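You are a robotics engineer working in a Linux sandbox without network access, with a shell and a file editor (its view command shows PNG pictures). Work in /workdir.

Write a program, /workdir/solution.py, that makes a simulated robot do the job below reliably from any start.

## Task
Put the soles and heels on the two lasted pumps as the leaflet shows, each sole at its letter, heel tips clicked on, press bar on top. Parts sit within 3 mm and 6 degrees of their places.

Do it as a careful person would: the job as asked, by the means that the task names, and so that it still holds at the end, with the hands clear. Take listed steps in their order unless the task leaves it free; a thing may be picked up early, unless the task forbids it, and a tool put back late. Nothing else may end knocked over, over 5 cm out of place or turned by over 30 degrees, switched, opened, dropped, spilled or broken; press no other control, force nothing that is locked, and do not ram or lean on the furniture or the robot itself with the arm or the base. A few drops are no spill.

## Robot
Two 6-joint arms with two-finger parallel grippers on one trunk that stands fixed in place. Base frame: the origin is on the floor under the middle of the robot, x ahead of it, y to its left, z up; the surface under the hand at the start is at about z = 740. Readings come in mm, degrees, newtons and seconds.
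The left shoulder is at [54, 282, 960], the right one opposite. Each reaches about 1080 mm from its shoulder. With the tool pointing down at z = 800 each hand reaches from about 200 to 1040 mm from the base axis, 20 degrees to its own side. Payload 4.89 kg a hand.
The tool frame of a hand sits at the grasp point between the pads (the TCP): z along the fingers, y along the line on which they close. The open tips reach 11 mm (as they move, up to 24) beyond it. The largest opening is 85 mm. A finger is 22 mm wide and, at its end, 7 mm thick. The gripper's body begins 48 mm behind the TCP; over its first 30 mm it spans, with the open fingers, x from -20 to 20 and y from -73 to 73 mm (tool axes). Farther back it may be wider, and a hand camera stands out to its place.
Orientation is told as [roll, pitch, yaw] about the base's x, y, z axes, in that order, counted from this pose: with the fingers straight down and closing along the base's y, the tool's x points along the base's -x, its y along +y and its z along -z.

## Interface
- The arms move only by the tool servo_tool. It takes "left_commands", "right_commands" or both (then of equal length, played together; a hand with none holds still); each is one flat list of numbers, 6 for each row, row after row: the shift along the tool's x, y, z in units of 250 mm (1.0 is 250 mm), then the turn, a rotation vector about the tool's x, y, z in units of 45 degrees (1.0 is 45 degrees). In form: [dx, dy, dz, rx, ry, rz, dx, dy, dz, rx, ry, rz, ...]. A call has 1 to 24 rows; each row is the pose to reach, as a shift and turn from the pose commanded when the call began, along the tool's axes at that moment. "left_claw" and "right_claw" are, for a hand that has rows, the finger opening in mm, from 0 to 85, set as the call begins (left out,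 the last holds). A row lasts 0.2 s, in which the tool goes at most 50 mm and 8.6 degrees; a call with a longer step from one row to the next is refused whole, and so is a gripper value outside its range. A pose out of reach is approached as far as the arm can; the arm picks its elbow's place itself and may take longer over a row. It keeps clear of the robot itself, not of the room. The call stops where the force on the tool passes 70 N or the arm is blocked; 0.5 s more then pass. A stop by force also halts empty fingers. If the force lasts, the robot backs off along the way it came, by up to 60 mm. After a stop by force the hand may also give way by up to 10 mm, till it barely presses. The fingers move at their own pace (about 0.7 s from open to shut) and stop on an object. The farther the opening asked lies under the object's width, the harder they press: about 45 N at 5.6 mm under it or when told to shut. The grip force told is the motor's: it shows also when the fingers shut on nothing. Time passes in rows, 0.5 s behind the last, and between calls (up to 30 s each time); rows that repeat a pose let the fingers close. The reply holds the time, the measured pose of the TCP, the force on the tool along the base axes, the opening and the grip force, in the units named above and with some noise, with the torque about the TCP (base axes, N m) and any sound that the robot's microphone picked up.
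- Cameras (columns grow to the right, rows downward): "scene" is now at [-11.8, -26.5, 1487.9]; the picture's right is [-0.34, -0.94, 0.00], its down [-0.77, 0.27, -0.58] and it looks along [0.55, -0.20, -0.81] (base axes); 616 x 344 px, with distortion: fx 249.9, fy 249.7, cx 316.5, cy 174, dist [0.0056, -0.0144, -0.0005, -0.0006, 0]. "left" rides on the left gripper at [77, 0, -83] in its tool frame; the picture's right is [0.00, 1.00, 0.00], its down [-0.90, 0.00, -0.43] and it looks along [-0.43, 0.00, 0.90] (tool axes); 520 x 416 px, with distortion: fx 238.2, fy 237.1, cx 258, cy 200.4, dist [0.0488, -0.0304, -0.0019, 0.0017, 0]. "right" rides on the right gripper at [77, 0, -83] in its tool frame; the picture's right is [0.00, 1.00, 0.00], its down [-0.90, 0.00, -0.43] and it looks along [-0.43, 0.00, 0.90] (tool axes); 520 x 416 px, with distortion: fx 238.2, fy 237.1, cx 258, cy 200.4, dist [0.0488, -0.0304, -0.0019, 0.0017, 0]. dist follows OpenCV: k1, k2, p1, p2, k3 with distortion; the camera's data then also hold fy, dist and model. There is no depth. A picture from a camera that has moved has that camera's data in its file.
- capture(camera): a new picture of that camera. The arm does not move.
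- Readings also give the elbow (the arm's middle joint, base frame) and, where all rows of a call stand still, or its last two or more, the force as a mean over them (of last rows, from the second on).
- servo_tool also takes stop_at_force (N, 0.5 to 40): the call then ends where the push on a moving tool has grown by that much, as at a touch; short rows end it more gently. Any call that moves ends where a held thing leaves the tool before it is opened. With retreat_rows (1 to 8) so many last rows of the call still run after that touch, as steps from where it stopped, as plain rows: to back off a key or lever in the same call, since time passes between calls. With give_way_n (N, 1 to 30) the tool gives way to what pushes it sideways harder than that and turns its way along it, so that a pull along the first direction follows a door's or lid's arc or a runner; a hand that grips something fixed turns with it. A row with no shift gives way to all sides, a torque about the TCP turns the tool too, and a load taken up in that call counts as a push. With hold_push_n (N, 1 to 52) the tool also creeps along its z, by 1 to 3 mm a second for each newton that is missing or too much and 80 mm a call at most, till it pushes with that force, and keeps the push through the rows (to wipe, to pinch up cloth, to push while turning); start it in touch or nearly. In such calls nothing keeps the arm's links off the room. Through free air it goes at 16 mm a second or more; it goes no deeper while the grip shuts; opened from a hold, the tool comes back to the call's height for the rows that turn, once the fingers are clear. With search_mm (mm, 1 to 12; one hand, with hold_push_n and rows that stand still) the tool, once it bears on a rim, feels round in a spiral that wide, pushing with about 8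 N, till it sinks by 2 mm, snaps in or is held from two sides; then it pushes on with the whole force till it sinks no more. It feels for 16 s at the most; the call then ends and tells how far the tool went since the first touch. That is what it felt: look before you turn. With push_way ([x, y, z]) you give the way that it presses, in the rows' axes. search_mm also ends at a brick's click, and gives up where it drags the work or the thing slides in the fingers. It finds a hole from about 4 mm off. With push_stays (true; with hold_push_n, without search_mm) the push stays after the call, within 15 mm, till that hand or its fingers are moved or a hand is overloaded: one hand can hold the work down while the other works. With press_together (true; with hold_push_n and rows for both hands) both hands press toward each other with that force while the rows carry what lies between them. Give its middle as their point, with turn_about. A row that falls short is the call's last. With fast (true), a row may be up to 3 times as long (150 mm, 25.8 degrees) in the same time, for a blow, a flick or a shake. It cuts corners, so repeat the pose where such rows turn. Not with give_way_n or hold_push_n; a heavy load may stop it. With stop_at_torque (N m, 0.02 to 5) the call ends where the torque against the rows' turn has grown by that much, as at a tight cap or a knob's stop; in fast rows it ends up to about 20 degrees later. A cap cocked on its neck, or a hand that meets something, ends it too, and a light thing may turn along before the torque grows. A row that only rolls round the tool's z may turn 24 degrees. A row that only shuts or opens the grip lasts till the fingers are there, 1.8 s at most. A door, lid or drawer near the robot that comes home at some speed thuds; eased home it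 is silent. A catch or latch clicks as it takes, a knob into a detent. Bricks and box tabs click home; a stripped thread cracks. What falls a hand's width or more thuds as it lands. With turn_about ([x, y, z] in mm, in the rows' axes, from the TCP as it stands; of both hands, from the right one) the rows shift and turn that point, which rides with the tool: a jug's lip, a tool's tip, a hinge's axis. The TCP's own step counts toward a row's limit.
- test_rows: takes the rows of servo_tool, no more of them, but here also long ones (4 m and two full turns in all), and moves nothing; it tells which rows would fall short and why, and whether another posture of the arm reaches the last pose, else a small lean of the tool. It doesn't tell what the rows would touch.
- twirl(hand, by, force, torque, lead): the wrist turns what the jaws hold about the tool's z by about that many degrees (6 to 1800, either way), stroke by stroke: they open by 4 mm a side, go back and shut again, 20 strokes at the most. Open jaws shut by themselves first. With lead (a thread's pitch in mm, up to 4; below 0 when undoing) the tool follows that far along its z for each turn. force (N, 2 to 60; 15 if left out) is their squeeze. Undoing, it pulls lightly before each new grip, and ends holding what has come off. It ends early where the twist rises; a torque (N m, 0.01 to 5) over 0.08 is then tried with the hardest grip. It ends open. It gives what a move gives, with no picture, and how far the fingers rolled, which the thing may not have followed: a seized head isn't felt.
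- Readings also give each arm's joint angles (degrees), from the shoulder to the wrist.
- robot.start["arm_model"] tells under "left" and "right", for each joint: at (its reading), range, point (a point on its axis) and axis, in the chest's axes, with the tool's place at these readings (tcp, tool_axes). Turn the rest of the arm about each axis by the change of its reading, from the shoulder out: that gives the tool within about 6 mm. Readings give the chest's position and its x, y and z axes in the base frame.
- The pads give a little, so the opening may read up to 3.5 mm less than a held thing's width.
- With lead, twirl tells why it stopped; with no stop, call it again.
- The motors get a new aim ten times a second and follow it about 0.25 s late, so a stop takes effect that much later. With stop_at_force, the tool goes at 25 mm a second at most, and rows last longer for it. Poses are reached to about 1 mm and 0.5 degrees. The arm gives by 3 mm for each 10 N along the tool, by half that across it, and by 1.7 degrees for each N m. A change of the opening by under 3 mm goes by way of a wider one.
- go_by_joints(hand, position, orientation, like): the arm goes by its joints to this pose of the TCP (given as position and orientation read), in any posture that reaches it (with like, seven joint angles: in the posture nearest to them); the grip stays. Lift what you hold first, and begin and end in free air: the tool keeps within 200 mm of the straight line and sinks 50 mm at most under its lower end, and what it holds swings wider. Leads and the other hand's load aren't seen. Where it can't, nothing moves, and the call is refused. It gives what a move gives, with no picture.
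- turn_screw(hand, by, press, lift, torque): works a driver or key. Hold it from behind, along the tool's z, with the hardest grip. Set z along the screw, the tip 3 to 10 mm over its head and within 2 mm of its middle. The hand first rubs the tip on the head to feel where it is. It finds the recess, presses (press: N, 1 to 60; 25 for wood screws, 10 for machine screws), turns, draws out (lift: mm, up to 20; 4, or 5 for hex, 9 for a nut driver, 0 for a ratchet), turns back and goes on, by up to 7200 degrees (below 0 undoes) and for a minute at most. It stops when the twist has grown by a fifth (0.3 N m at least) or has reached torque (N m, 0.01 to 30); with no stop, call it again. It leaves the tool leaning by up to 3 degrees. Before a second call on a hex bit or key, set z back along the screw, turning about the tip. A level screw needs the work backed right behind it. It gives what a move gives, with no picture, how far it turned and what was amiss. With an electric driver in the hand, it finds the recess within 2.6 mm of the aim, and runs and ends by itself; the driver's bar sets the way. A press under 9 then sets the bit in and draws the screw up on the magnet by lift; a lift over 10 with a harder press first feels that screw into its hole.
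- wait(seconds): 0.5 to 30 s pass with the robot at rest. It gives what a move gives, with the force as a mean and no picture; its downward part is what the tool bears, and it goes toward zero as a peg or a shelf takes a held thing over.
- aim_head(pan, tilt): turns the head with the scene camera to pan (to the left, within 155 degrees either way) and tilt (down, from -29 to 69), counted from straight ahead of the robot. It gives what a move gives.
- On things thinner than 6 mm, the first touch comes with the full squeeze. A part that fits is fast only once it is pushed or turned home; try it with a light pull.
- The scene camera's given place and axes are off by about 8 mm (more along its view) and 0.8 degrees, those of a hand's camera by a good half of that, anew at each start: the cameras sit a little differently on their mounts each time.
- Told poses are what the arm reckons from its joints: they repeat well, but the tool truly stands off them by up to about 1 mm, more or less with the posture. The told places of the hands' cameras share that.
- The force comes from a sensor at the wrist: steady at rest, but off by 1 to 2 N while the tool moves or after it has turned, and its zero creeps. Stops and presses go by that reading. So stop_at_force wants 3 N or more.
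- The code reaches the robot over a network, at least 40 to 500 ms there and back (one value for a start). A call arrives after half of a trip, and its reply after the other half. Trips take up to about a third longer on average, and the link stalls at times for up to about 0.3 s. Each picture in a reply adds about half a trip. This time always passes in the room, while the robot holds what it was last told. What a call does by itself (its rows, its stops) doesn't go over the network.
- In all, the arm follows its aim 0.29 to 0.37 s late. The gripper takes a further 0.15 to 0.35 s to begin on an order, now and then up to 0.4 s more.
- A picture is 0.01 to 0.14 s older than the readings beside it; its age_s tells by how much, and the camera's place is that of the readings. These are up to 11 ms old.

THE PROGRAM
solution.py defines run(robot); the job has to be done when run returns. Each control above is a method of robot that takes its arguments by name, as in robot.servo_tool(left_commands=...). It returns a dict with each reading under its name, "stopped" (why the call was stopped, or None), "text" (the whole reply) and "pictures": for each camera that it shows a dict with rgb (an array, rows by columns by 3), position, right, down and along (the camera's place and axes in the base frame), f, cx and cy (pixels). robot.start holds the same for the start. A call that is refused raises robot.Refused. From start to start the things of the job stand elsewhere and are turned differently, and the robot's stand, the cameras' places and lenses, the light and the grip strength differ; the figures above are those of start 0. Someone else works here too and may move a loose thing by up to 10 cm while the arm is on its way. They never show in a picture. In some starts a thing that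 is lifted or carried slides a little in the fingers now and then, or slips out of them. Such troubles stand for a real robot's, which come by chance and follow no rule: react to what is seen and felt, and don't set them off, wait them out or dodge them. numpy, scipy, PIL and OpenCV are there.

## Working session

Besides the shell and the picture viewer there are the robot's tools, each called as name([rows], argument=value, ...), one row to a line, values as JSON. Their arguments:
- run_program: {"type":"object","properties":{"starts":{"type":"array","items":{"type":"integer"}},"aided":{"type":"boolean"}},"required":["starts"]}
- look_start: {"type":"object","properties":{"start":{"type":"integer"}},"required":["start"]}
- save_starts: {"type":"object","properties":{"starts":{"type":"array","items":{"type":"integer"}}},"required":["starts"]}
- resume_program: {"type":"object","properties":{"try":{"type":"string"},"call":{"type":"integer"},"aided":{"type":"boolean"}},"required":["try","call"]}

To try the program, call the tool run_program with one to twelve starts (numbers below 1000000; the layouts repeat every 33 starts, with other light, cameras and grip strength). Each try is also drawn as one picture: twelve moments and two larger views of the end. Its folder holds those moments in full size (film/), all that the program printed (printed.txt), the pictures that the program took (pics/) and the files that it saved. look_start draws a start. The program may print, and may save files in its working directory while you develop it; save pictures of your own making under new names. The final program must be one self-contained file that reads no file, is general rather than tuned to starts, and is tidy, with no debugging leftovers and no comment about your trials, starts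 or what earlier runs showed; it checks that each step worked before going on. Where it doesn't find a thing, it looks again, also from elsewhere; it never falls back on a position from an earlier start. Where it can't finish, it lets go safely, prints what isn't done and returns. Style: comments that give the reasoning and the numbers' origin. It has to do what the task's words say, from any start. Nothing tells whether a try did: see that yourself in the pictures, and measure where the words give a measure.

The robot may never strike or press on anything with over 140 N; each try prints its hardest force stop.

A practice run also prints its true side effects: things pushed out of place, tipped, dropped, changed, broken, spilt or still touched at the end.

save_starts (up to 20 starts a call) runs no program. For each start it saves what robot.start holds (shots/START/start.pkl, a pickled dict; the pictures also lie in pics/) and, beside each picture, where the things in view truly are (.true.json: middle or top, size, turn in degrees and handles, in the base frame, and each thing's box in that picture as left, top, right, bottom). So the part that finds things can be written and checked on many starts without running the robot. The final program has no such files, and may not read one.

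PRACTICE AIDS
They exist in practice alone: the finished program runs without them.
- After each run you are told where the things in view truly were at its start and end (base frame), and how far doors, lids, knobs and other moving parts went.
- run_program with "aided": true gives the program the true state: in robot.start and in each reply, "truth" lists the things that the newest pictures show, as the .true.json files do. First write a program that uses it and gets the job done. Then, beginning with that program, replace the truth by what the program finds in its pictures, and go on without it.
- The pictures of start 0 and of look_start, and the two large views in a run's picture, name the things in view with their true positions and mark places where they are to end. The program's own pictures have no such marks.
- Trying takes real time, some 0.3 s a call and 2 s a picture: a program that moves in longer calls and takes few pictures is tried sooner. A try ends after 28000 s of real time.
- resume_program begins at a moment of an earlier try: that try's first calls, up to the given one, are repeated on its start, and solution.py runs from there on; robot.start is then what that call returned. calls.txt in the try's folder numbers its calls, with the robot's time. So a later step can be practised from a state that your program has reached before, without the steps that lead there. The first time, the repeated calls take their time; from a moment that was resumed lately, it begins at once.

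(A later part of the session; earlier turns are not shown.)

run_program(starts=[324,325,327,328,330,332,334,335,336,398], aided=true)

```text
start 324: the program ran to its end; ended at 1158 s after 439 calls; force stops 0; side effects: none; picture: runs/048_start324/film.png
truly, at the start (base frame, mm): steel shank middle [587.0, 94.0, 758.0], turned -83.0 degrees; cork filler middle [698.0, 56.0, 755.0], turned -90.0 degrees; left outsole middle [648.0, -21.0, 774.0], turned -90.0 degrees; grip pad middle [776.0, 56.0, 756.0], turned -90.0 degrees; heel block middle [323.0, 20.0, 748.0], turned 29.0 degrees; heel trim middle [605.0, 133.0, 756.0], turned -90.0 degrees; heel lift middle [609.0, 242.0, 746.0], turned 27.0 degrees; steel shank middle [464.0, -424.0, 752.0], turned -13.0 degrees; cork filler middle [693.0, -509.0, 755.0], turned -90.0 degrees; right outsole middle [642.0, -432.0, 774.0], turned -90.0 degrees; grip pad middle [771.0, -509.0, 756.0], turned -90.0 degrees; heel block middle [751.0, -666.0, 748.0], turned -177.0 degrees; heel trim middle [601.0, -587.0, 756.0], turned -90.0 degrees; heel lift middle [578.0, -506.0, 752.0], turned -86.0 degrees; press bar middle [383.0, -228.0, 758.0], turned -129.0 degrees; heel tip middle [774.0, 134.0, 758.0], turned -90.0 degrees
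truly, at the end (base frame, mm): steel shank middle [587.0, 94.0, 758.0], turned -83.0 degrees; cork filler middle [698.0, 56.0, 755.0], turned -90.0 degrees; left outsole middle [648.0, -21.0, 774.0], turned -90.0 degrees; grip pad middle [776.0, 56.0, 756.0], turned -90.0 degrees; heel block middle [323.0, 20.0, 748.0], turned 29.0 degrees; heel trim middle [605.0, 133.0, 756.0], turned -90.0 degrees; heel lift middle [609.0, 242.0, 746.0], turned 27.0 degrees; cork filler middle [340.0, -140.0, 741.0], turned -10.0 degrees; right outsole middle [682.0, -281.0, 856.0], turned -89.0 degrees; grip pad middle [400.0, -40.0, 742.0], turned -11.0 degrees; heel block middle [395.0, -372.0, 748.0], turned -109.0 degrees; heel trim middle [419.0, 80.0, 742.0], turned -170.0 degrees; heel lift middle [323.0, 130.0, 746.0], turned -110.0 degrees; press bar middle [383.0, -228.0, 758.0], turned -129.0 degrees; heel tip middle [774.0, 134.0, 758.0], turned -90.0 degrees; heel tip middle [340.0, 217.0, 744.0], turned 169.0 degrees
All parts are on.

start 325: the program ran to its end; ended at 1356 s after 501 calls; force stops 0; side effects: none; picture: runs/048_start325/film.png
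truly, at the start (base frame, mm): steel shank middle [402.0, -92.0, 752.0], turned -170.0 degrees; cork filler middle [693.0, 119.0, 755.0], turned -90.0 degrees; left outsole middle [440.0, 95.0, 758.0], turned 115.0 degrees; grip pad middle [771.0, 119.0, 756.0], turned -90.0 degrees; heel block middle [607.0, 283.0, 748.0], turned -125.0 degrees; heel trim middle [601.0, 197.0, 756.0], turned -90.0 degrees; heel lift middle [426.0, 279.0, 746.0], turned 113.0 degrees; steel shank middle [397.0, -305.0, 752.0], turned -46.0 degrees; cork filler middle [715.0, -452.0, 755.0], turned -82.0 degrees; right outsole middle [653.0, -383.0, 774.0], turned -82.0 degrees; grip pad middle [792.0, -441.0, 756.0], turned -82.0 degrees; heel block middle [413.0, -566.0, 748.0], turned -53.0 degrees; heel trim middle [634.0, -543.0, 756.0], turned -82.0 degrees; heel lift middle [349.0, -469.0, 746.0], turned -63.0 degrees; press bar middle [477.0, -160.0, 758.0], turned -90.0 degrees; heel tip middle [769.0, 197.0, 758.0], turned -90.0 degrees
truly, at the end (base frame, mm): steel shank middle [402.0, -92.0, 752.0], turned -170.0 degrees; cork filler middle [693.0, 119.0, 755.0], turned -90.0 degrees; left outsole middle [440.0, 95.0, 758.0], turned 115.0 degrees; grip pad middle [771.0, 119.0, 756.0], turned -90.0 degrees; heel block middle [607.0, 283.0, 748.0], turned -125.0 degrees; heel trim middle [601.0, 197.0, 756.0], turned -90.0 degrees; heel lift middle [426.0, 279.0, 746.0], turned 113.0 degrees; steel shank middle [637.0, -226.0, 850.0], turned -89.0 degrees; cork filler middle [339.0, -160.0, 741.0], turned 10.0 degrees; right outsole middle [682.0, -231.0, 856.0], turned -89.0 degrees; grip pad middle [319.0, -40.0, 742.0], turned 11.0 degrees; heel block middle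 [396.0, -366.0, 748.0], turned 10.0 degrees; heel trim middle [360.0, 179.0, 742.0], turned 170.0 degrees; heel lift middle [817.0, -279.0, 751.0], turned -160.0 degrees; press bar middle [477.0, -160.0, 758.0], turned -90.0 degrees; heel tip middle [769.0, 197.0, 758.0], turned -90.0 degrees
All parts are on.

start 327: the program ran to its end; ended at 1155 s after 489 calls; force stops 0; side effects: none; picture: runs/048_start327/film.png
truly, at the start (base frame, mm): steel shank middle [442.0, 92.0, 752.0], turned 33.0 degrees; cork filler middle [693.0, 119.0, 755.0], turned -90.0 degrees; left outsole middle [642.0, 42.0, 774.0], turned -90.0 degrees; grip pad middle [771.0, 119.0, 756.0], turned -90.0 degrees; heel block middle [467.0, 211.0, 752.0], turned -121.0 degrees; heel trim middle [601.0, 197.0, 756.0], turned -90.0 degrees; heel lift middle [869.0, 191.0, 746.0], turned 45.0 degrees; steel shank middle [447.0, -593.0, 752.0], turned 58.0 degrees; cork filler middle [693.0, -459.0, 755.0], turned -90.0 degrees; right outsole middle [616.0, -389.0, 755.0], turned -8.0 degrees; grip pad middle [771.0, -459.0, 756.0], turned -90.0 degrees; heel block middle [415.0, -284.0, 748.0], turned -2.0 degrees; heel trim middle [601.0, -537.0, 756.0], turned -90.0 degrees; heel lift middle [880.0, -498.0, 746.0], turned 61.0 degrees; press bar middle [485.0, -157.0, 758.0], turned -87.0 degrees; heel tip middle [769.0, 197.0, 758.0], turned -90.0 degrees
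truly, at the end (base frame, mm): steel shank middle [442.0, 92.0, 752.0], turned 33.0 degrees; cork filler middle [693.0, 119.0, 755.0], turned -90.0 degrees; left outsole middle [340.0, 240.0, 748.0], turned -10.0 degrees; grip pad middle [771.0, 119.0, 756.0], turned -90.0 degrees; heel block middle [467.0, 211.0, 752.0], turned -121.0 degrees; heel trim middle [601.0, 197.0, 756.0], turned -90.0 degrees; heel lift middle [869.0, 191.0, 746.0], turned 45.0 degrees; cork filler middle [381.0, -200.0, 741.0], turned 110.0 degrees; right outsole middle [682.0, -232.0, 855.0], turned -90.0 degrees; grip pad middle [361.0, -119.0, 742.0], turned -28.0 degrees; heel block middle [743.0, -404.0, 770.0], turned 169.0 degrees; heel trim middle [380.0, -20.0, 742.0], turned 110.0 degrees; heel lift middle [400.0, -400.0, 746.0], turned -90.0 degrees; press bar middle [485.0, -157.0, 758.0], turned -87.0 degrees; heel tip middle [769.0, 197.0, 758.0], turned -90.0 degrees; heel tip middle [381.0, -301.0, 744.0], turned 90.0 degrees
All parts are on.

start 328: the program ran to its end; ended at 889 s after 363 calls; force stops 1, the hardest at 70 N; side effects: none; picture: runs/048_start328/film.png
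truly, at the start (base frame, mm): steel shank middle [447.0, 34.0, 753.0], turned -62.0 degrees; cork filler middle [693.0, -31.0, 755.0], turned -90.0 degrees; left outsole middle [642.0, -108.0, 774.0], turned -90.0 degrees; grip pad middle [771.0, -31.0, 756.0], turned -90.0 degrees; heel block middle [765.0, 169.0, 748.0], turned 75.0 degrees; heel trim middle [601.0, 47.0, 756.0], turned -90.0 degrees; heel lift middle [681.0, 84.0, 752.0], turned 98.0 degrees; steel shank middle [674.0, -622.0, 759.0], turned -6.0 degrees; cork filler middle [810.0, -630.0, 755.0], turned -86.0 degrees; right outsole middle [507.0, -296.0, 753.0], turned 4.0 degrees; grip pad middle [888.0, -625.0, 756.0], turned -86.0 degrees; heel block middle [490.0, -681.0, 748.0], turned 62.0 degrees; heel trim middle [723.0, -714.0, 756.0], turned -86.0 degrees; heel lift middle [745.0, -522.0, 752.0], turned -62.0 degrees; press bar middle [383.0, -301.0, 758.0], turned -75.0 degrees; heel tip middle [769.0, 47.0, 758.0], turned -90.0 degrees
truly, at the end (base frame, mm): steel shank middle [447.0, 34.0, 753.0], turned -62.0 degrees; cork filler middle [693.0, -31.0, 755.0], turned -90.0 degrees; left outsole middle [642.0, -108.0, 774.0], turned -90.0 degrees; grip pad middle [400.0, -520.0, 742.0], turned 170.0 degrees; heel block middle [765.0, 169.0, 748.0], turned 75.0 degrees; heel trim middle [601.0, 47.0, 756.0], turned -90.0 degrees; heel lift middle [681.0, 84.0, 752.0], turned 98.0 degrees; cork filler middle [500.0, -521.0, 741.0], turned 90.0 degrees; right outsole middle [682.0, -382.0, 856.0], turned -90.0 degrees; grip pad middle [886.0, -623.0, 756.0], turned -86.0 degrees; heel block middle [380.0, -101.0, 748.0], turned 10.0 degrees; heel trim middle [321.0, 40.0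, 742.0], turned 150.0 degrees; heel lift middle [461.0, -280.0, 746.0], turned -90.0 degrees; press bar middle [383.0, -301.0, 758.0], turned -75.0 degrees; heel tip middle [769.0, 47.0, 758.0], turned -90.0 degrees; heel tip middle [344.0, 140.0, 744.0], turned -11.0 degrees
All parts are on.

start 330: the program ran to its end; ended at 1051 s after 459 calls; force stops 0; side effects: none; picture: runs/048_start330/film.png
truly, at the start (base frame, mm): steel shank middle [412.0, 136.0, 752.0], turned -176.0 degrees; cork filler middle [736.0, 159.0, 755.0], turned -84.0 degrees; left outsole middle [693.0, 77.0, 774.0], turned -84.0 degrees; grip pad middle [814.0, 166.0, 756.0], turned -84.0 degrees; heel block middle [518.0, 256.0, 754.0], turned 43.0 degrees; heel trim middle [636.0, 227.0, 756.0], turned -84.0 degrees; heel lift middle [725.0, 270.0, 752.0], turned 88.0 degrees; steel shank middle [593.0, -567.0, 764.0], turned 85.0 degrees; cork filler middle [645.0, -471.0, 755.0], turned -93.0 degrees; right outsole middle [484.0, -419.0, 754.0], turned -98.0 degrees; grip pad middle [723.0, -475.0, 756.0], turned -93.0 degrees; heel block middle [418.0, -555.0, 752.0], turned 23.0 degrees; heel trim middle [550.0, -545.0, 756.0], turned -93.0 degrees; heel lift middle [827.0, -503.0, 746.0], turned -75.0 degrees; press bar middle [455.0, -169.0, 758.0], turned -89.0 degrees; heel tip middle [804.0, 244.0, 758.0], turned -84.0 degrees
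truly, at the end (base frame, mm): steel shank middle [412.0, 136.0, 752.0], turned -176.0 degrees; cork filler middle [736.0, 159.0, 755.0], turned -84.0 degrees; left outsole middle [693.0, 77.0, 774.0], turned -84.0 degrees; grip pad middle [814.0, 166.0, 756.0], turned -84.0 degrees; heel block middle [518.0, 256.0, 754.0], turned 43.0 degrees; heel trim middle [636.0, 227.0, 756.0], turned -84.0 degrees; heel lift middle [725.0, 270.0, 752.0], turned 88.0 degrees; cork filler middle [380.0, -200.0, 741.0], turned -10.0 degrees; right outsole middle [682.0, -233.0, 856.0], turned -90.0 degrees; grip pad middle [360.0, -100.0, 742.0], turned 130.0 degrees; heel block middle [360.0, -1.0, 748.0], turned -10.0 degrees; heel trim middle [320.0, 100.0, 742.0], turned 50.0 degrees; heel lift middle [400.0, -320.0, 746.0], turned -150.0 degrees; press bar middle [455.0, -169.0, 758.0], turned -89.0 degrees; heel tip middle [804.0, 244.0, 758.0], turned -84.0 degrees; heel tip middle [340.0, 240.0, 744.0], turned 170.0 degrees
All parts are on.

start 332: the program ran to its end; ended at 1294 s after 536 calls; force stops 0; side effects: none; picture: runs/048_start332/film.png
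truly, at the start (base frame, mm): steel shank middle [587.0, -268.0, 752.0], turned -85.0 degrees; cork filler middle [798.0, -80.0, 755.0], turned -89.0 degrees; left outsole middle [589.0, -100.0, 750.0], turned -94.0 degrees; grip pad middle [876.0, -78.0, 756.0], turned -89.0 degrees; heel block middle [778.0, 21.0, 754.0], turned -14.0 degrees; heel trim middle [704.0, -4.0, 756.0], turned -89.0 degrees; heel lift middle [479.0, 25.0, 746.0], turned 45.0 degrees; steel shank middle [509.0, -453.0, 752.0], turned -3.0 degrees; cork filler middle [672.0, -701.0, 755.0], turned -89.0 degrees; right outsole middle [523.0, -691.0, 771.0], turned -98.0 degrees; grip pad middle [750.0, -699.0, 756.0], turned -89.0 degrees; heel block middle [443.0, -800.0, 752.0], turned 75.0 degrees; heel trim middle [580.0, -780.0, 756.0], turned -89.0 degrees; heel lift middle [852.0, -693.0, 746.0], turned 154.0 degrees; press bar middle [426.0, -385.0, 758.0], turned 101.0 degrees; heel tip middle [872.0, 0.0, 758.0], turned -89.0 degrees
truly, at the end (base frame, mm): steel shank middle [587.0, -268.0, 752.0], turned -85.0 degrees; cork filler middle [798.0, -80.0, 755.0], turned -89.0 degrees; left outsole middle [589.0, -100.0, 750.0], turned -94.0 degrees; grip pad middle [876.0, -78.0, 756.0], turned -89.0 degrees; heel block middle [778.0, 21.0, 754.0], turned -14.0 degrees; heel trim middle [704.0, -4.0, 756.0], turned -89.0 degrees; heel lift middle [479.0, 25.0, 746.0], turned 45.0 degrees; cork filler middle [480.0, -199.0, 741.0], turned 90.0 degrees; right outsole middle [682.0, -483.0, 855.0], turned -90.0 degrees; grip pad middle [607.0, -718.0, 768.0], turned -89.0 degrees; heel block middle [360.0, -199.0, 748.0], turned 10.0 degrees; heel trim middle [380.0,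 -100.0, 742.0], turned -150.0 degrees; heel lift middle [360.0, -1.0, 746.0], turned -150.0 degrees; press bar middle [426.0, -385.0, 758.0], turned 101.0 degrees; heel tip middle [872.0, 0.0, 758.0], turned -89.0 degrees; heel tip middle [380.0, 102.0, 744.0], turned -90.0 degrees
All parts are on.

start 334: the program ran to its end; ended at 1077 s after 470 calls; force stops 0; side effects: none; picture: runs/048_start334/film.png
truly, at the start (base frame, mm): steel shank middle [384.0, -190.0, 752.0], turned 170.0 degrees; cork filler middle [695.0, 89.0, 755.0], turned -91.0 degrees; left outsole middle [643.0, 13.0, 774.0], turned -91.0 degrees; grip pad middle [773.0, 88.0, 756.0], turned -91.0 degrees; heel block middle [383.0, -17.0, 748.0], turned 42.0 degrees; heel trim middle [604.0, 168.0, 756.0], turned -91.0 degrees; heel lift middle [914.0, 129.0, 746.0], turned 1.0 degrees; steel shank middle [457.0, -512.0, 752.0], turned 1.0 degrees; cork filler middle [708.0, -510.0, 755.0], turned -92.0 degrees; right outsole middle [660.0, -431.0, 774.0], turned -92.0 degrees; grip pad middle [786.0, -513.0, 756.0], turned -92.0 degrees; heel block middle [532.0, -613.0, 754.0], turned 134.0 degrees; heel trim middle [613.0, -585.0, 756.0], turned -92.0 degrees; heel lift middle [706.0, -624.0, 752.0], turned 79.0 degrees; press bar middle [477.0, -225.0, 758.0], turned -93.0 degrees; heel tip middle [772.0, 166.0, 758.0], turned -91.0 degrees
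truly, at the end (base frame, mm): steel shank middle [384.0, -190.0, 752.0], turned 170.0 degrees; cork filler middle [695.0, 89.0, 755.0], turned -91.0 degrees; left outsole middle [360.0, 240.0, 748.0], turned 170.0 degrees; grip pad middle [773.0, 88.0, 756.0], turned -91.0 degrees; heel block middle [383.0, -17.0, 748.0], turned 42.0 degrees; heel trim middle [604.0, 168.0, 756.0], turned -91.0 degrees; heel lift middle [914.0, 129.0, 746.0], turned 1.0 degrees; cork filler middle [319.0, -140.0, 741.0], turned -10.0 degrees; right outsole middle [681.0, -282.0, 855.0], turned -90.0 degrees; grip pad middle [420.0, 100.0, 742.0], turned 170.0 degrees; heel block middle [671.0, -494.0, 770.0], turned -15.0 degrees; heel trim middle [319.0, 60.0, 742.0], turned 30.0 degrees; heel lift middle [394.0, -504.0, 746.0], turned -169.0 degrees; press bar middle [477.0, -225.0, 758.0], turned -93.0 degrees; heel tip middle [772.0, 166.0, 758.0], turned -91.0 degrees; heel tip middle [400.0, -420.0, 744.0], turned -11.0 degrees
All parts are on.

start 335: the program ran to its end; ended at 1220 s after 470 calls; force stops 0; side effects: none; picture: runs/048_start335/film.png
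truly, at the start (base frame, mm): steel shank middle [510.0, -49.0, 753.0], turned -117.0 degrees; cork filler middle [786.0, -27.0, 755.0], turned -89.0 degrees; left outsole middle [737.0, -105.0, 774.0], turned -89.0 degrees; grip pad middle [864.0, -25.0, 756.0], turned -89.0 degrees; heel block middle [414.0, 57.0, 748.0], turned -170.0 degrees; heel trim middle [692.0, 49.0, 756.0], turned -89.0 degrees; heel lift middle [674.0, -19.0, 752.0], turned -21.0 degrees; steel shank middle [527.0, -712.0, 752.0], turned 78.0 degrees; cork filler middle [757.0, -606.0, 755.0], turned -77.0 degrees; right outsole middle [689.0, -543.0, 774.0], turned -77.0 degrees; grip pad middle [833.0, -588.0, 756.0], turned -77.0 degrees; heel block middle [768.0, -711.0, 754.0], turned 62.0 degrees; heel trim middle [684.0, -703.0, 756.0], turned -77.0 degrees; heel lift middle [467.0, -615.0, 746.0], turned 73.0 degrees; press bar middle [393.0, -353.0, 758.0], turned -45.0 degrees; heel tip middle [860.0, 53.0, 758.0], turned -89.0 degrees
truly, at the end (base frame, mm): steel shank middle [510.0, -49.0, 753.0], turned -117.0 degrees; cork filler middle [786.0, -27.0, 755.0], turned -89.0 degrees; left outsole middle [360.0, 201.0, 748.0], turned 170.0 degrees; grip pad middle [864.0, -25.0, 756.0], turned -89.0 degrees; heel block middle [414.0, 57.0, 748.0], turned -170.0 degrees; heel trim middle [692.0, 49.0, 756.0], turned -89.0 degrees; heel lift middle [674.0, -19.0, 752.0], turned -21.0 degrees; cork filler middle [420.0, -260.0, 741.0], turned 31.0 degrees; right outsole middle [682.0, -382.0, 856.0], turned -90.0 degrees; grip pad middle [440.0, -179.0, 742.0], turned 90.0 degrees; heel block middle [685.0, -574.0, 754.0], turned -52.0 degrees; heel trim middle [340.0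, -159.0, 742.0], turned -51.0 degrees; heel lift middle [447.0, -530.0, 746.0], turned -50.0 degrees; press bar middle [393.0, -353.0, 758.0], turned -45.0 degrees; heel tip middle [860.0, 53.0, 758.0], turned -89.0 degrees; heel tip middle [440.0, -100.0, 744.0], turned 70.0 degrees
All parts are on.

start 336: the program ran to its end; ended at 1019 s after 421 calls; force stops 0; side effects: none; picture: runs/048_start336/film.png
truly, at the start (base frame, mm): steel shank middle [692.0, 169.0, 753.0], turned -124.0 degrees; cork filler middle [683.0, 13.0, 755.0], turned -90.0 degrees; left outsole middle [632.0, -64.0, 774.0], turned -90.0 degrees; grip pad middle [761.0, 13.0, 756.0], turned -90.0 degrees; heel block middle [473.0, 135.0, 753.0], turned 14.0 degrees; heel trim middle [590.0, 90.0, 756.0], turned -90.0 degrees; heel lift middle [560.0, 171.0, 746.0], turned -174.0 degrees; steel shank middle [497.0, -405.0, 754.0], turned 1.0 degrees; cork filler middle [693.0, -559.0, 755.0], turned -90.0 degrees; right outsole middle [642.0, -482.0, 774.0], turned -90.0 degrees; grip pad middle [771.0, -559.0, 756.0], turned -90.0 degrees; heel block middle [402.0, -429.0, 748.0], turned 33.0 degrees; heel trim middle [601.0, -637.0, 756.0], turned -90.0 degrees; heel lift middle [608.0, -702.0, 746.0], turned 87.0 degrees; press bar middle [410.0, -222.0, 758.0], turned 84.0 degrees; heel tip middle [758.0, 91.0, 758.0], turned -90.0 degrees
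truly, at the end (base frame, mm): steel shank middle [692.0, 169.0, 753.0], turned -124.0 degrees; cork filler middle [683.0, 13.0, 755.0], turned -90.0 degrees; left outsole middle [632.0, -64.0, 774.0], turned -90.0 degrees; grip pad middle [761.0, 13.0, 756.0], turned -90.0 degrees; heel block middle [473.0, 135.0, 753.0], turned 14.0 degrees; heel trim middle [590.0, 90.0, 756.0], turned -90.0 degrees; heel lift middle [560.0, 171.0, 746.0], turned -174.0 degrees; steel shank middle [637.0, -327.0, 850.0], turned -90.0 degrees; cork filler middle [340.0, -159.0, 741.0], turned 170.0 degrees; right outsole middle [682.0, -332.0, 856.0], turned -90.0 degrees; grip pad middle [380.0, -40.0, 742.0], turned 110.0 degrees; heel block middle [400.0, -500.0, 748.0], turned 150.0 degrees; heel trim middle [360.0, 40.0, 742.0], turned -170.0 degrees; heel lift middle [375.0, 163.0, 746.0], turned 11.0 degrees; press bar middle [410.0, -222.0, 758.0], turned 84.0 degrees; heel tip middle [758.0, 91.0, 758.0], turned -90.0 degrees
All parts are on.

start 398: the program ran to its end; ended at 1243 s after 523 calls; force stops 0; side effects: none; picture: runs/048_start398/film.png
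truly, at the start (base frame, mm): steel shank middle [587.0, -268.0, 752.0], turned -85.0 degrees; cork filler middle [798.0, -80.0, 755.0], turned -89.0 degrees; left outsole middle [589.0, -100.0, 750.0], turned -94.0 degrees; grip pad middle [876.0, -78.0, 756.0], turned -89.0 degrees; heel block middle [778.0, 21.0, 754.0], turned -14.0 degrees; heel trim middle [704.0, -4.0, 756.0], turned -89.0 degrees; heel lift middle [479.0, 25.0, 746.0], turned 45.0 degrees; steel shank middle [509.0, -453.0, 752.0], turned -3.0 degrees; cork filler middle [672.0, -701.0, 755.0], turned -89.0 degrees; right outsole middle [523.0, -691.0, 771.0], turned -98.0 degrees; grip pad middle [750.0, -699.0, 756.0], turned -89.0 degrees; heel block middle [443.0, -800.0, 752.0], turned 75.0 degrees; heel trim middle [580.0, -780.0, 756.0], turned -89.0 degrees; heel lift middle [852.0, -693.0, 746.0], turned 154.0 degrees; press bar middle [426.0, -385.0, 758.0], turned 101.0 degrees; heel tip middle [872.0, 0.0, 758.0], turned -89.0 degrees
truly, at the end (base frame, mm): steel shank middle [587.0, -268.0, 752.0], turned -85.0 degrees; cork filler middle [798.0, -80.0, 755.0], turned -89.0 degrees; left outsole middle [589.0, -100.0, 750.0], turned -94.0 degrees; grip pad middle [876.0, -78.0, 756.0], turned -89.0 degrees; heel block middle [778.0, 21.0, 754.0], turned -14.0 degrees; heel trim middle [704.0, -4.0, 756.0], turned -89.0 degrees; heel lift middle [479.0, 25.0, 746.0], turned 45.0 degrees; cork filler middle [480.0, -202.0, 741.0], turned 89.0 degrees; right outsole middle [682.0, -483.0, 856.0], turned -90.0 degrees; grip pad middle [380.0, -180.0, 742.0], turned -50.0 degrees; heel block middle [341.0, -100.0, 748.0], turned 30.0 degrees; heel trim middle [381.0,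 -1.0, 742.0], turned -70.0 degrees; heel lift middle [401.0, 99.0, 746.0], turned 110.0 degrees; press bar middle [355.0, -365.0, 758.0], turned 102.0 degrees; heel tip middle [872.0, 0.0, 758.0], turned -89.0 degrees; heel tip middle [686.0, -575.0, 759.0], turned -91.0 degrees
All parts are on.
```

```bash
cd /workdir; for d in runs/048_*; do echo "== $d"; grep -E "DROPTEST|RECOVERED|GAVEUP|PRINT| around |RAKE|70 N|STOP.*force" $d/log.txt | grep -v "stop_at_f" | awk '/DROPTEST/{printf "\n"} {printf "%s ; ", substr($0,1,110)}' | sed -E 's/DROPTEST ([a-z]+ [a-z]+) on pump R/DROP \1/g; s/RECOVERED [a-z]+ [a-z]+ on pump R/OK/g; s/PRINT [a-z]+ [a-z]+ on pump R://g; s/  +/ /g' | cut -c1-700; done
```

```text
== runs/048_start324

89 DROP cork filler (623 -532 831) ; 102 around heel lift 0.97(578 -506 752)h4 t0 | heel trim 0.91(601 -587 756)h0 t1 | cork filler 0.87(665 -526 7 ; 113 OK ; 
156 DROP grip pad (717 -436 832) ; 169 around grip pad 0.95(767 -418 747)h-155 t3 ; 181 the grip pad slipped out ; 190 around grip pad 0.91(752 -411 747)h-125 t3 ; 202 OK ; 204 the right hand did not get there: stopped in row 11 (right hand): the held thing ; 213 around heel block 0.95(323 20 748)h120 t0 | cork filler 0.95(340 -140 741)h80 t0 | grip pad 0.94(415 -46 7 ; 225 OK ; 
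245 DROP heel block (702 -454 831) ; 258 around heel lift 0.92(578 -506 752)h4 t0 | heel block 0.91(728 -510 758)h84 t168 ; 269 OK ; 
288 DROP heel trim (722 -395 839) ; 301 around heel trim 0.92(753 -417 749)h166 t1 ; 308 the heel trim seems to have been moved ; 320 OK ; 
339 DROP heel lift (622 -502 828) ; 352 around heel lift 0.96(569 -496 752)h-126 t180 ; 363 OK ; 
383 DROP heel tip (704 -390 824) ; 397 around heel tip 0.84(719 -362 751)h5 t165 ; 409 OK ; 410 the right hand did not get there: stopped in row 20 (right hand): the held thing ; 420 around heel tip 0.94(587 -405 755)h-89 t169 ; 431 OK ; 436 PRINT All parts are on. ; 
== runs/048_start325
87 the cork filler slipped out ; 96 around grip pad 0.95(792 -441 756)h8 t2 | right outsole 0.91(653 -383 775)h8 t0 | heel trim 0.91(635 -543 7 ; 
108 DROP cork filler (698 -358 819) ; 121 around grip pad 0.92(792 -441 755)h9 t4 | right outsole 0.88(653 -383 775)h8 t0 | cork filler 0.79(697 -35 ; 133 OK ; 
175 DROP grip pad (698 -385 814) ; 188 around grip pad 0.95(667 -388 748)h-170 t2 ; 202 the fingers did not close on the grip pad as they should ; 215 the fingers did not close on the grip pad as they should ; 227 the grip pad slipped out ; 236 around grip pad 0.78(675 -388 752)h-172 t19 ; 240 RAKE ; 245 the grip pad couldn't be gripped where it lay, and has been slid out ; 258 OK ; 275 the heel block slipped out ; 284 around heel lift 0.97(349 -469 746)h27 t0 | heel block 0.93(416 -566 748)h34 t0 ; 
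297 DROP heel block (648 -456 816) ; 310 around heel trim 0.91(637 -546 756)h8 t1 | heel block 0.89(608 -422 755)h129 t179 ; 321 OK ; 
341 DROP heel trim (687 -372 838) ; 354 around heel trim 0.93(628 -378 749)h154 t1 ; 365 OK ; 
383 DROP heel lift (729 -334 816) ; 402 around heel lift 0.91(817 -276 752)h115 t166 ; 407 RAKE ; 412 the heel lift couldn't be gripped where it lay, and has been slid out ; 417 RAKE ; 422 the heel lift couldn't be gripped where it lay, and has been slid out ; 427 RAKE ; 432 the heel lift couldn't be gripped where it lay, and has been slid out ; 437 RAKE ; 437 the fingers can't get at the heel lift ; 442 RAKE ; 448 the heel lift couldn't be gripped where it lay, and has been slid out ; 448 GAVEUP heel lift on pump R ; 
461 DROP heel tip (693 -333 835) ; 480 around heel lift 0.96(817 -279 752)h109 t166 | heel tip 0.91(682 -292 754)h-37 t179 ; 492 OK ; 498 PRINT All parts are on. ; 
== runs/048_start327

108 DROP cork filler (700 -367 837) ; 121 around grip pad 0.94(771 -459 755)h-0 t1 | cork filler 0.89(700 -368 791)h2 t1 | right outsole 0.89(616 -3 ; 132 OK ; 
176 DROP grip pad (648 -452 832) ; 189 around grip pad 0.94(675 -440 753)h-177 t14 | heel trim 0.92(601 -537 756)h0 t1 ; 201 OK ; 
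219 DROP heel block (720 -404 829) ; 232 around ; 270 around ; 293 around ; 316 around steel shank 0.96(442 92 752)h123 t21 | left outsole 0.87(341 240 748)h80 t11 ; 316 no heel block is to be seen ; 357 around ; 357 no heel block is to be seen ; 357 GAVEUP heel block on pump R ; 
370 DROP heel trim (676 -389 817) ; 383 around heel trim 0.90(642 -388 748)h179 t0 ; 394 OK ; 
415 DROP heel lift (624 -460 822) ; 428 around heel lift 0.92(513 -401 757)h46 t12 ; 439 OK ; 
457 DROP heel tip (703 -402 830) ; 470 around heel tip 0.90(699 -440 755)h-14 t166 ; 481 OK ; 486 PRINT All parts are on. ; 
== runs/048_start328

91 DROP cork filler (826 -572 832) ; 104 around heel lift 0.94(745 -521 751)h28 t1 | cork filler 0.90(885 -612 759)h139 t1 ; 117 OK ; 161 play r 22 STOP stopped in row 22 (right hand): the force on the tool passed off(-21.5 -1.3 8.4) F(-2.8 ; 161 the right hand did not get there: stopped in row 22 (right hand): the force on t ; 180 OK ; 
200 DROP heel block (812 -569 824) ; 213 around heel lift 0.92(743 -520 751)h28 t1 | grip pad 0.91(886 -623 755)h3 t2 | heel block 0.75(813 -569 79 ; 224 OK ; 
243 DROP heel trim (791 -565 815) ; 256 around heel lift 0.93(743 -519 751)h27 t1 | heel trim 0.90(743 -568 748)h-166 t1 | grip pad 0.88(885 -623 ; 268 OK ; 
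287 DROP heel lift (812 -567 825) ; 300 around heel lift 0.92(812 -567 795)h27 t1 | grip pad 0.86(886 -623 754)h4 t1 ; 311 OK ; 
329 DROP heel tip (747 -614 813) ; 342 around grip pad 0.87(886 -623 756)h4 t2 | heel tip 0.86(692 -564 755)h136 t168 ; 354 OK ; 360 PRINT All parts are on. ; 
== runs/048_start330

106 DROP cork filler (645 -416 836) ; 119 around grip pad 0.94(723 -475 755)h-2 t2 | cork filler 0.78(650 -436 747)h31 t6 ; 132 the fingers did not close on the cork filler as they should ; 146 the fingers did not close on the cork filler as they should ; 160 the fingers did not close on the cork filler as they should ; 165 RAKE ; 170 the cork filler couldn't be gripped where it lay, and has been slid out ; 183 OK ; 205 the right outsole has slid too far in the fingers ; 
250 DROP grip pad (652 -407 836) ; 263 around grip pad 0.94(653 -407 793)h-3 t1 ; 274 OK ; 
293 DROP heel block (680 -351 829) ; 306 around heel block 0.88(727 -322 753)h35 t167 ; 318 OK ; 
337 DROP heel trim (679 -388 836) ; 350 around heel trim 0.85(729 -387 748)h179 t1 ; 361 OK ; 
380 DROP heel lift (639 -381 818) ; 393 around heel lift 0.98(562 -368 752)h155 t179 ; 405 OK ; 
425 DROP heel tip (582 -456 818) ; 438 around heel tip 0.95(558 -440 750)h96 t179 ; 450 OK ; 456 PRINT All parts are on. ; 
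== runs/048_start332

88 DROP cork filler (687 -644 825) ; 102 around grip pad 0.89(749 -700 757)h1 t3 | cork filler 0.80(700 -669 751)h30 t10 ; 115 the fingers did not close on the cork filler as they should ; 127 OK ; 
169 DROP grip pad (604 -718 821) ; 182 around heel trim 0.86(587 -778 756)h1 t0 ; 224 around heel tip 0.84(872 0 757)h1 t1 | heel block 0.82(778 21 753)h76 t1 ; 224 the heel tip is not where it was seen ; 266 around ; 266 the grip pad is not where it was seen ; 310 around heel tip 0.96(872 0 757)h1 t0 | heel block 0.88(777 21 753)h76 t0 ; 310 the grip pad is not where it was seen ; 310 GAVEUP grip pad on pump R ; 
324 DROP heel block (678 -620 814) ; 338 around heel block 0.87(679 -620 798)h165 t0 ; 349 OK ; 
367 DROP heel trim (692 -633 824) ; 380 around heel trim 0.82(730 -633 748)h-177 t1 ; 391 OK ; 
412 DROP heel lift (706 -644 836) ; 426 around heel lift 0.96(840 -689 746)h-22 t180 | heel tip 0.88(754 -775 757)h1 t0 ; 438 OK ; 439 the right hand did not get there: stopped in row 11 (right hand): the held thin ; 454 around heel lift 0.56(902 -796 775)h-69 t174 ; 467 around heel lift 0.95(919 -830 746)h-64 t0 ; 467 the heel lift is not where it was seen ; 479 OK ; 
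502 DROP heel tip (678 -643 836) ; 516 around heel tip 0.81(679 -679 755)h-1 t164 ; 527 OK ; 533 PRINT All parts are on. ; 
== runs/048_start334

87 DROP cork filler (706 -452 817) ; 100 around grip pad 0.93(786 -514 756)h-2 t0 | right outsole 0.85(660 -432 775)h-2 t0 | cork filler 0.72(706 - ; 112 OK ; 154 the right hand did not get there: stopped in row 4 (right hand): the held thing ; 163 around grip pad 0.96(728 -437 792)h-17 t1 ; 174 OK ; 192 the heel block slipped out ; 202 around heel trim 0.90(613 -586 756)h-2 t0 | heel block 0.89(533 -613 754)h-136 t0 ; 
214 DROP heel block (664 -483 840) ; 227 around heel trim 0.92(613 -586 756)h-2 t1 ; 267 around heel block 0.52(587 -165 827)h-1 t178 ; 290 around ; 314 around left outsole 0.91(360 240 747)h-100 t11 ; 334 around press bar 0.93(478 -225 745)h87 t0 ; 334 the heel block is not where it was seen ; 334 GAVEUP heel block on pump R ; 
346 DROP heel trim (647 -513 814) ; 359 around heel trim 0.93(598 -520 749)h-166 t0 | heel lift 0.85(706 -624 753)h168 t1 ; 371 OK ; 
392 DROP heel lift (728 -436 840) ; 405 around heel lift 0.95(771 -450 752)h-3 t179 ; 416 OK ; 
435 DROP heel tip (699 -408 829) ; 448 around heel tip 0.79(698 -378 749)h96 t169 ; 461 OK ; 467 PRINT All parts are on. ; 
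== runs/048_start335

91 DROP cork filler (759 -540 818) ; 104 around grip pad 0.91(832 -589 756)h13 t1 | right outsole 0.88(689 -543 775)h13 t1 | cork filler 0.70(759 - ; 116 OK ; 
160 DROP grip pad (710 -635 838) ; 173 around heel block 0.94(768 -711 753)h151 t0 | grip pad 0.92(732 -653 747)h81 t2 | heel trim 0.89(684 -703 ; 184 the fingers met something over the grip pad ; 196 OK ; 
215 DROP heel block (753 -546 829) ; 228 around ; 268 around heel block 0.52(587 -264 828)h3 t177 ; 292 around heel lift 0.97(674 -19 752)h69 t0 ; 318 around left outsole 0.88(359 201 748)h-100 t11 ; 338 around ; 338 the heel block is not where it was seen ; 338 GAVEUP heel block on pump R ; 
350 DROP heel trim (703 -600 816) ; 363 around heel trim 0.87(664 -628 748)h-49 t1 ; 374 OK ; 
393 DROP heel lift (730 -519 814) ; 406 around heel lift 0.93(644 -520 751)h-2 t179 | heel block 0.91(685 -575 753)h-142 t180 ; 417 OK ; 
437 DROP heel tip (696 -595 821) ; 450 around heel tip 0.71(696 -597 780)h10 t46 | heel block 0.67(685 -575 754)h-142 t177 ; 461 OK ; 467 PRINT All parts are on. ; 
== runs/048_start336

89 DROP cork filler (719 -480 819) ; 102 around grip pad 0.92(771 -560 755)h-1 t1 | right outsole 0.85(641 -482 775)h-0 t0 | cork filler 0.69(721 - ; 114 OK ; 135 the right outsole is not to be made out in the fingers ; 
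177 DROP grip pad (718 -486 833) ; 190 around grip pad 0.88(788 -487 746)h179 t4 ; 202 OK ; 
221 DROP heel block (691 -450 836) ; 234 around heel block 0.82(584 -429 756)h47 t175 ; 245 OK ; 246 the right hand did not get there: stopped in row 11 (right hand): the held thi ; 255 around heel block 0.86(579 -376 758)h-92 t0 ; 266 OK ; 
284 DROP heel trim (711 -489 837) ; 298 around heel trim 0.89(758 -502 749)h166 t2 ; 309 OK ; 
328 DROP heel lift (679 -439 823) ; 341 around heel lift 0.95(674 -385 756)h-162 t180 ; 353 the fingers did not close on the heel lift as they should ; 366 OK ; 
387 DROP heel tip (623 -539 831) ; 400 around heel tip 0.91(595 -504 749)h72 t178 ; 411 OK ; 417 PRINT All parts are on. ; 
== runs/048_start398

89 DROP cork filler (624 -679 813) ; 102 around grip pad 0.92(750 -699 756)h1 t1 | right outsole 0.86(523 -690 770)h-8 t5 | heel trim 0.83(581 -779 ; 114 OK ; 135 the right outsole has slid too far in the fingers ; 
180 DROP grip pad (670 -628 820) ; 194 around grip pad 0.96(670 -628 791)h1 t1 ; 206 OK ; 
225 DROP heel block (607 -727 819) ; 238 around heel block 0.88(621 -767 761)h-133 t162 | heel trim 0.69(579 -778 756)h1 t1 ; 250 OK ; 251 the right hand did not get there: stopped in row 15 (right hand): the held thi ; 266 around heel block 0.86(452 -569 752)h23 t11 ; 277 OK ; 
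295 DROP heel trim (702 -651 835) ; 309 around heel tip 0.89(747 -773 757)h2 t0 | heel trim 0.86(711 -637 747)h-9 t1 ; 320 OK ; 
340 DROP heel lift (674 -634 821) ; 353 around heel lift 0.95(644 -691 758)h129 t167 ; 364 OK ; 
384 DROP heel tip (697 -579 826) ; 404 around heel tip 0.63(686 -577 757)h-1 t41 ; 423 around ; 423 the heel tip is not where it was seen ; 464 around ; 464 the heel tip is not where it was seen ; 505 around ; 520 around ; 520 the heel tip is not where it was seen ; 520 GAVEUP heel tip on pump R ; 520 PRINT All parts are on. ; 
```

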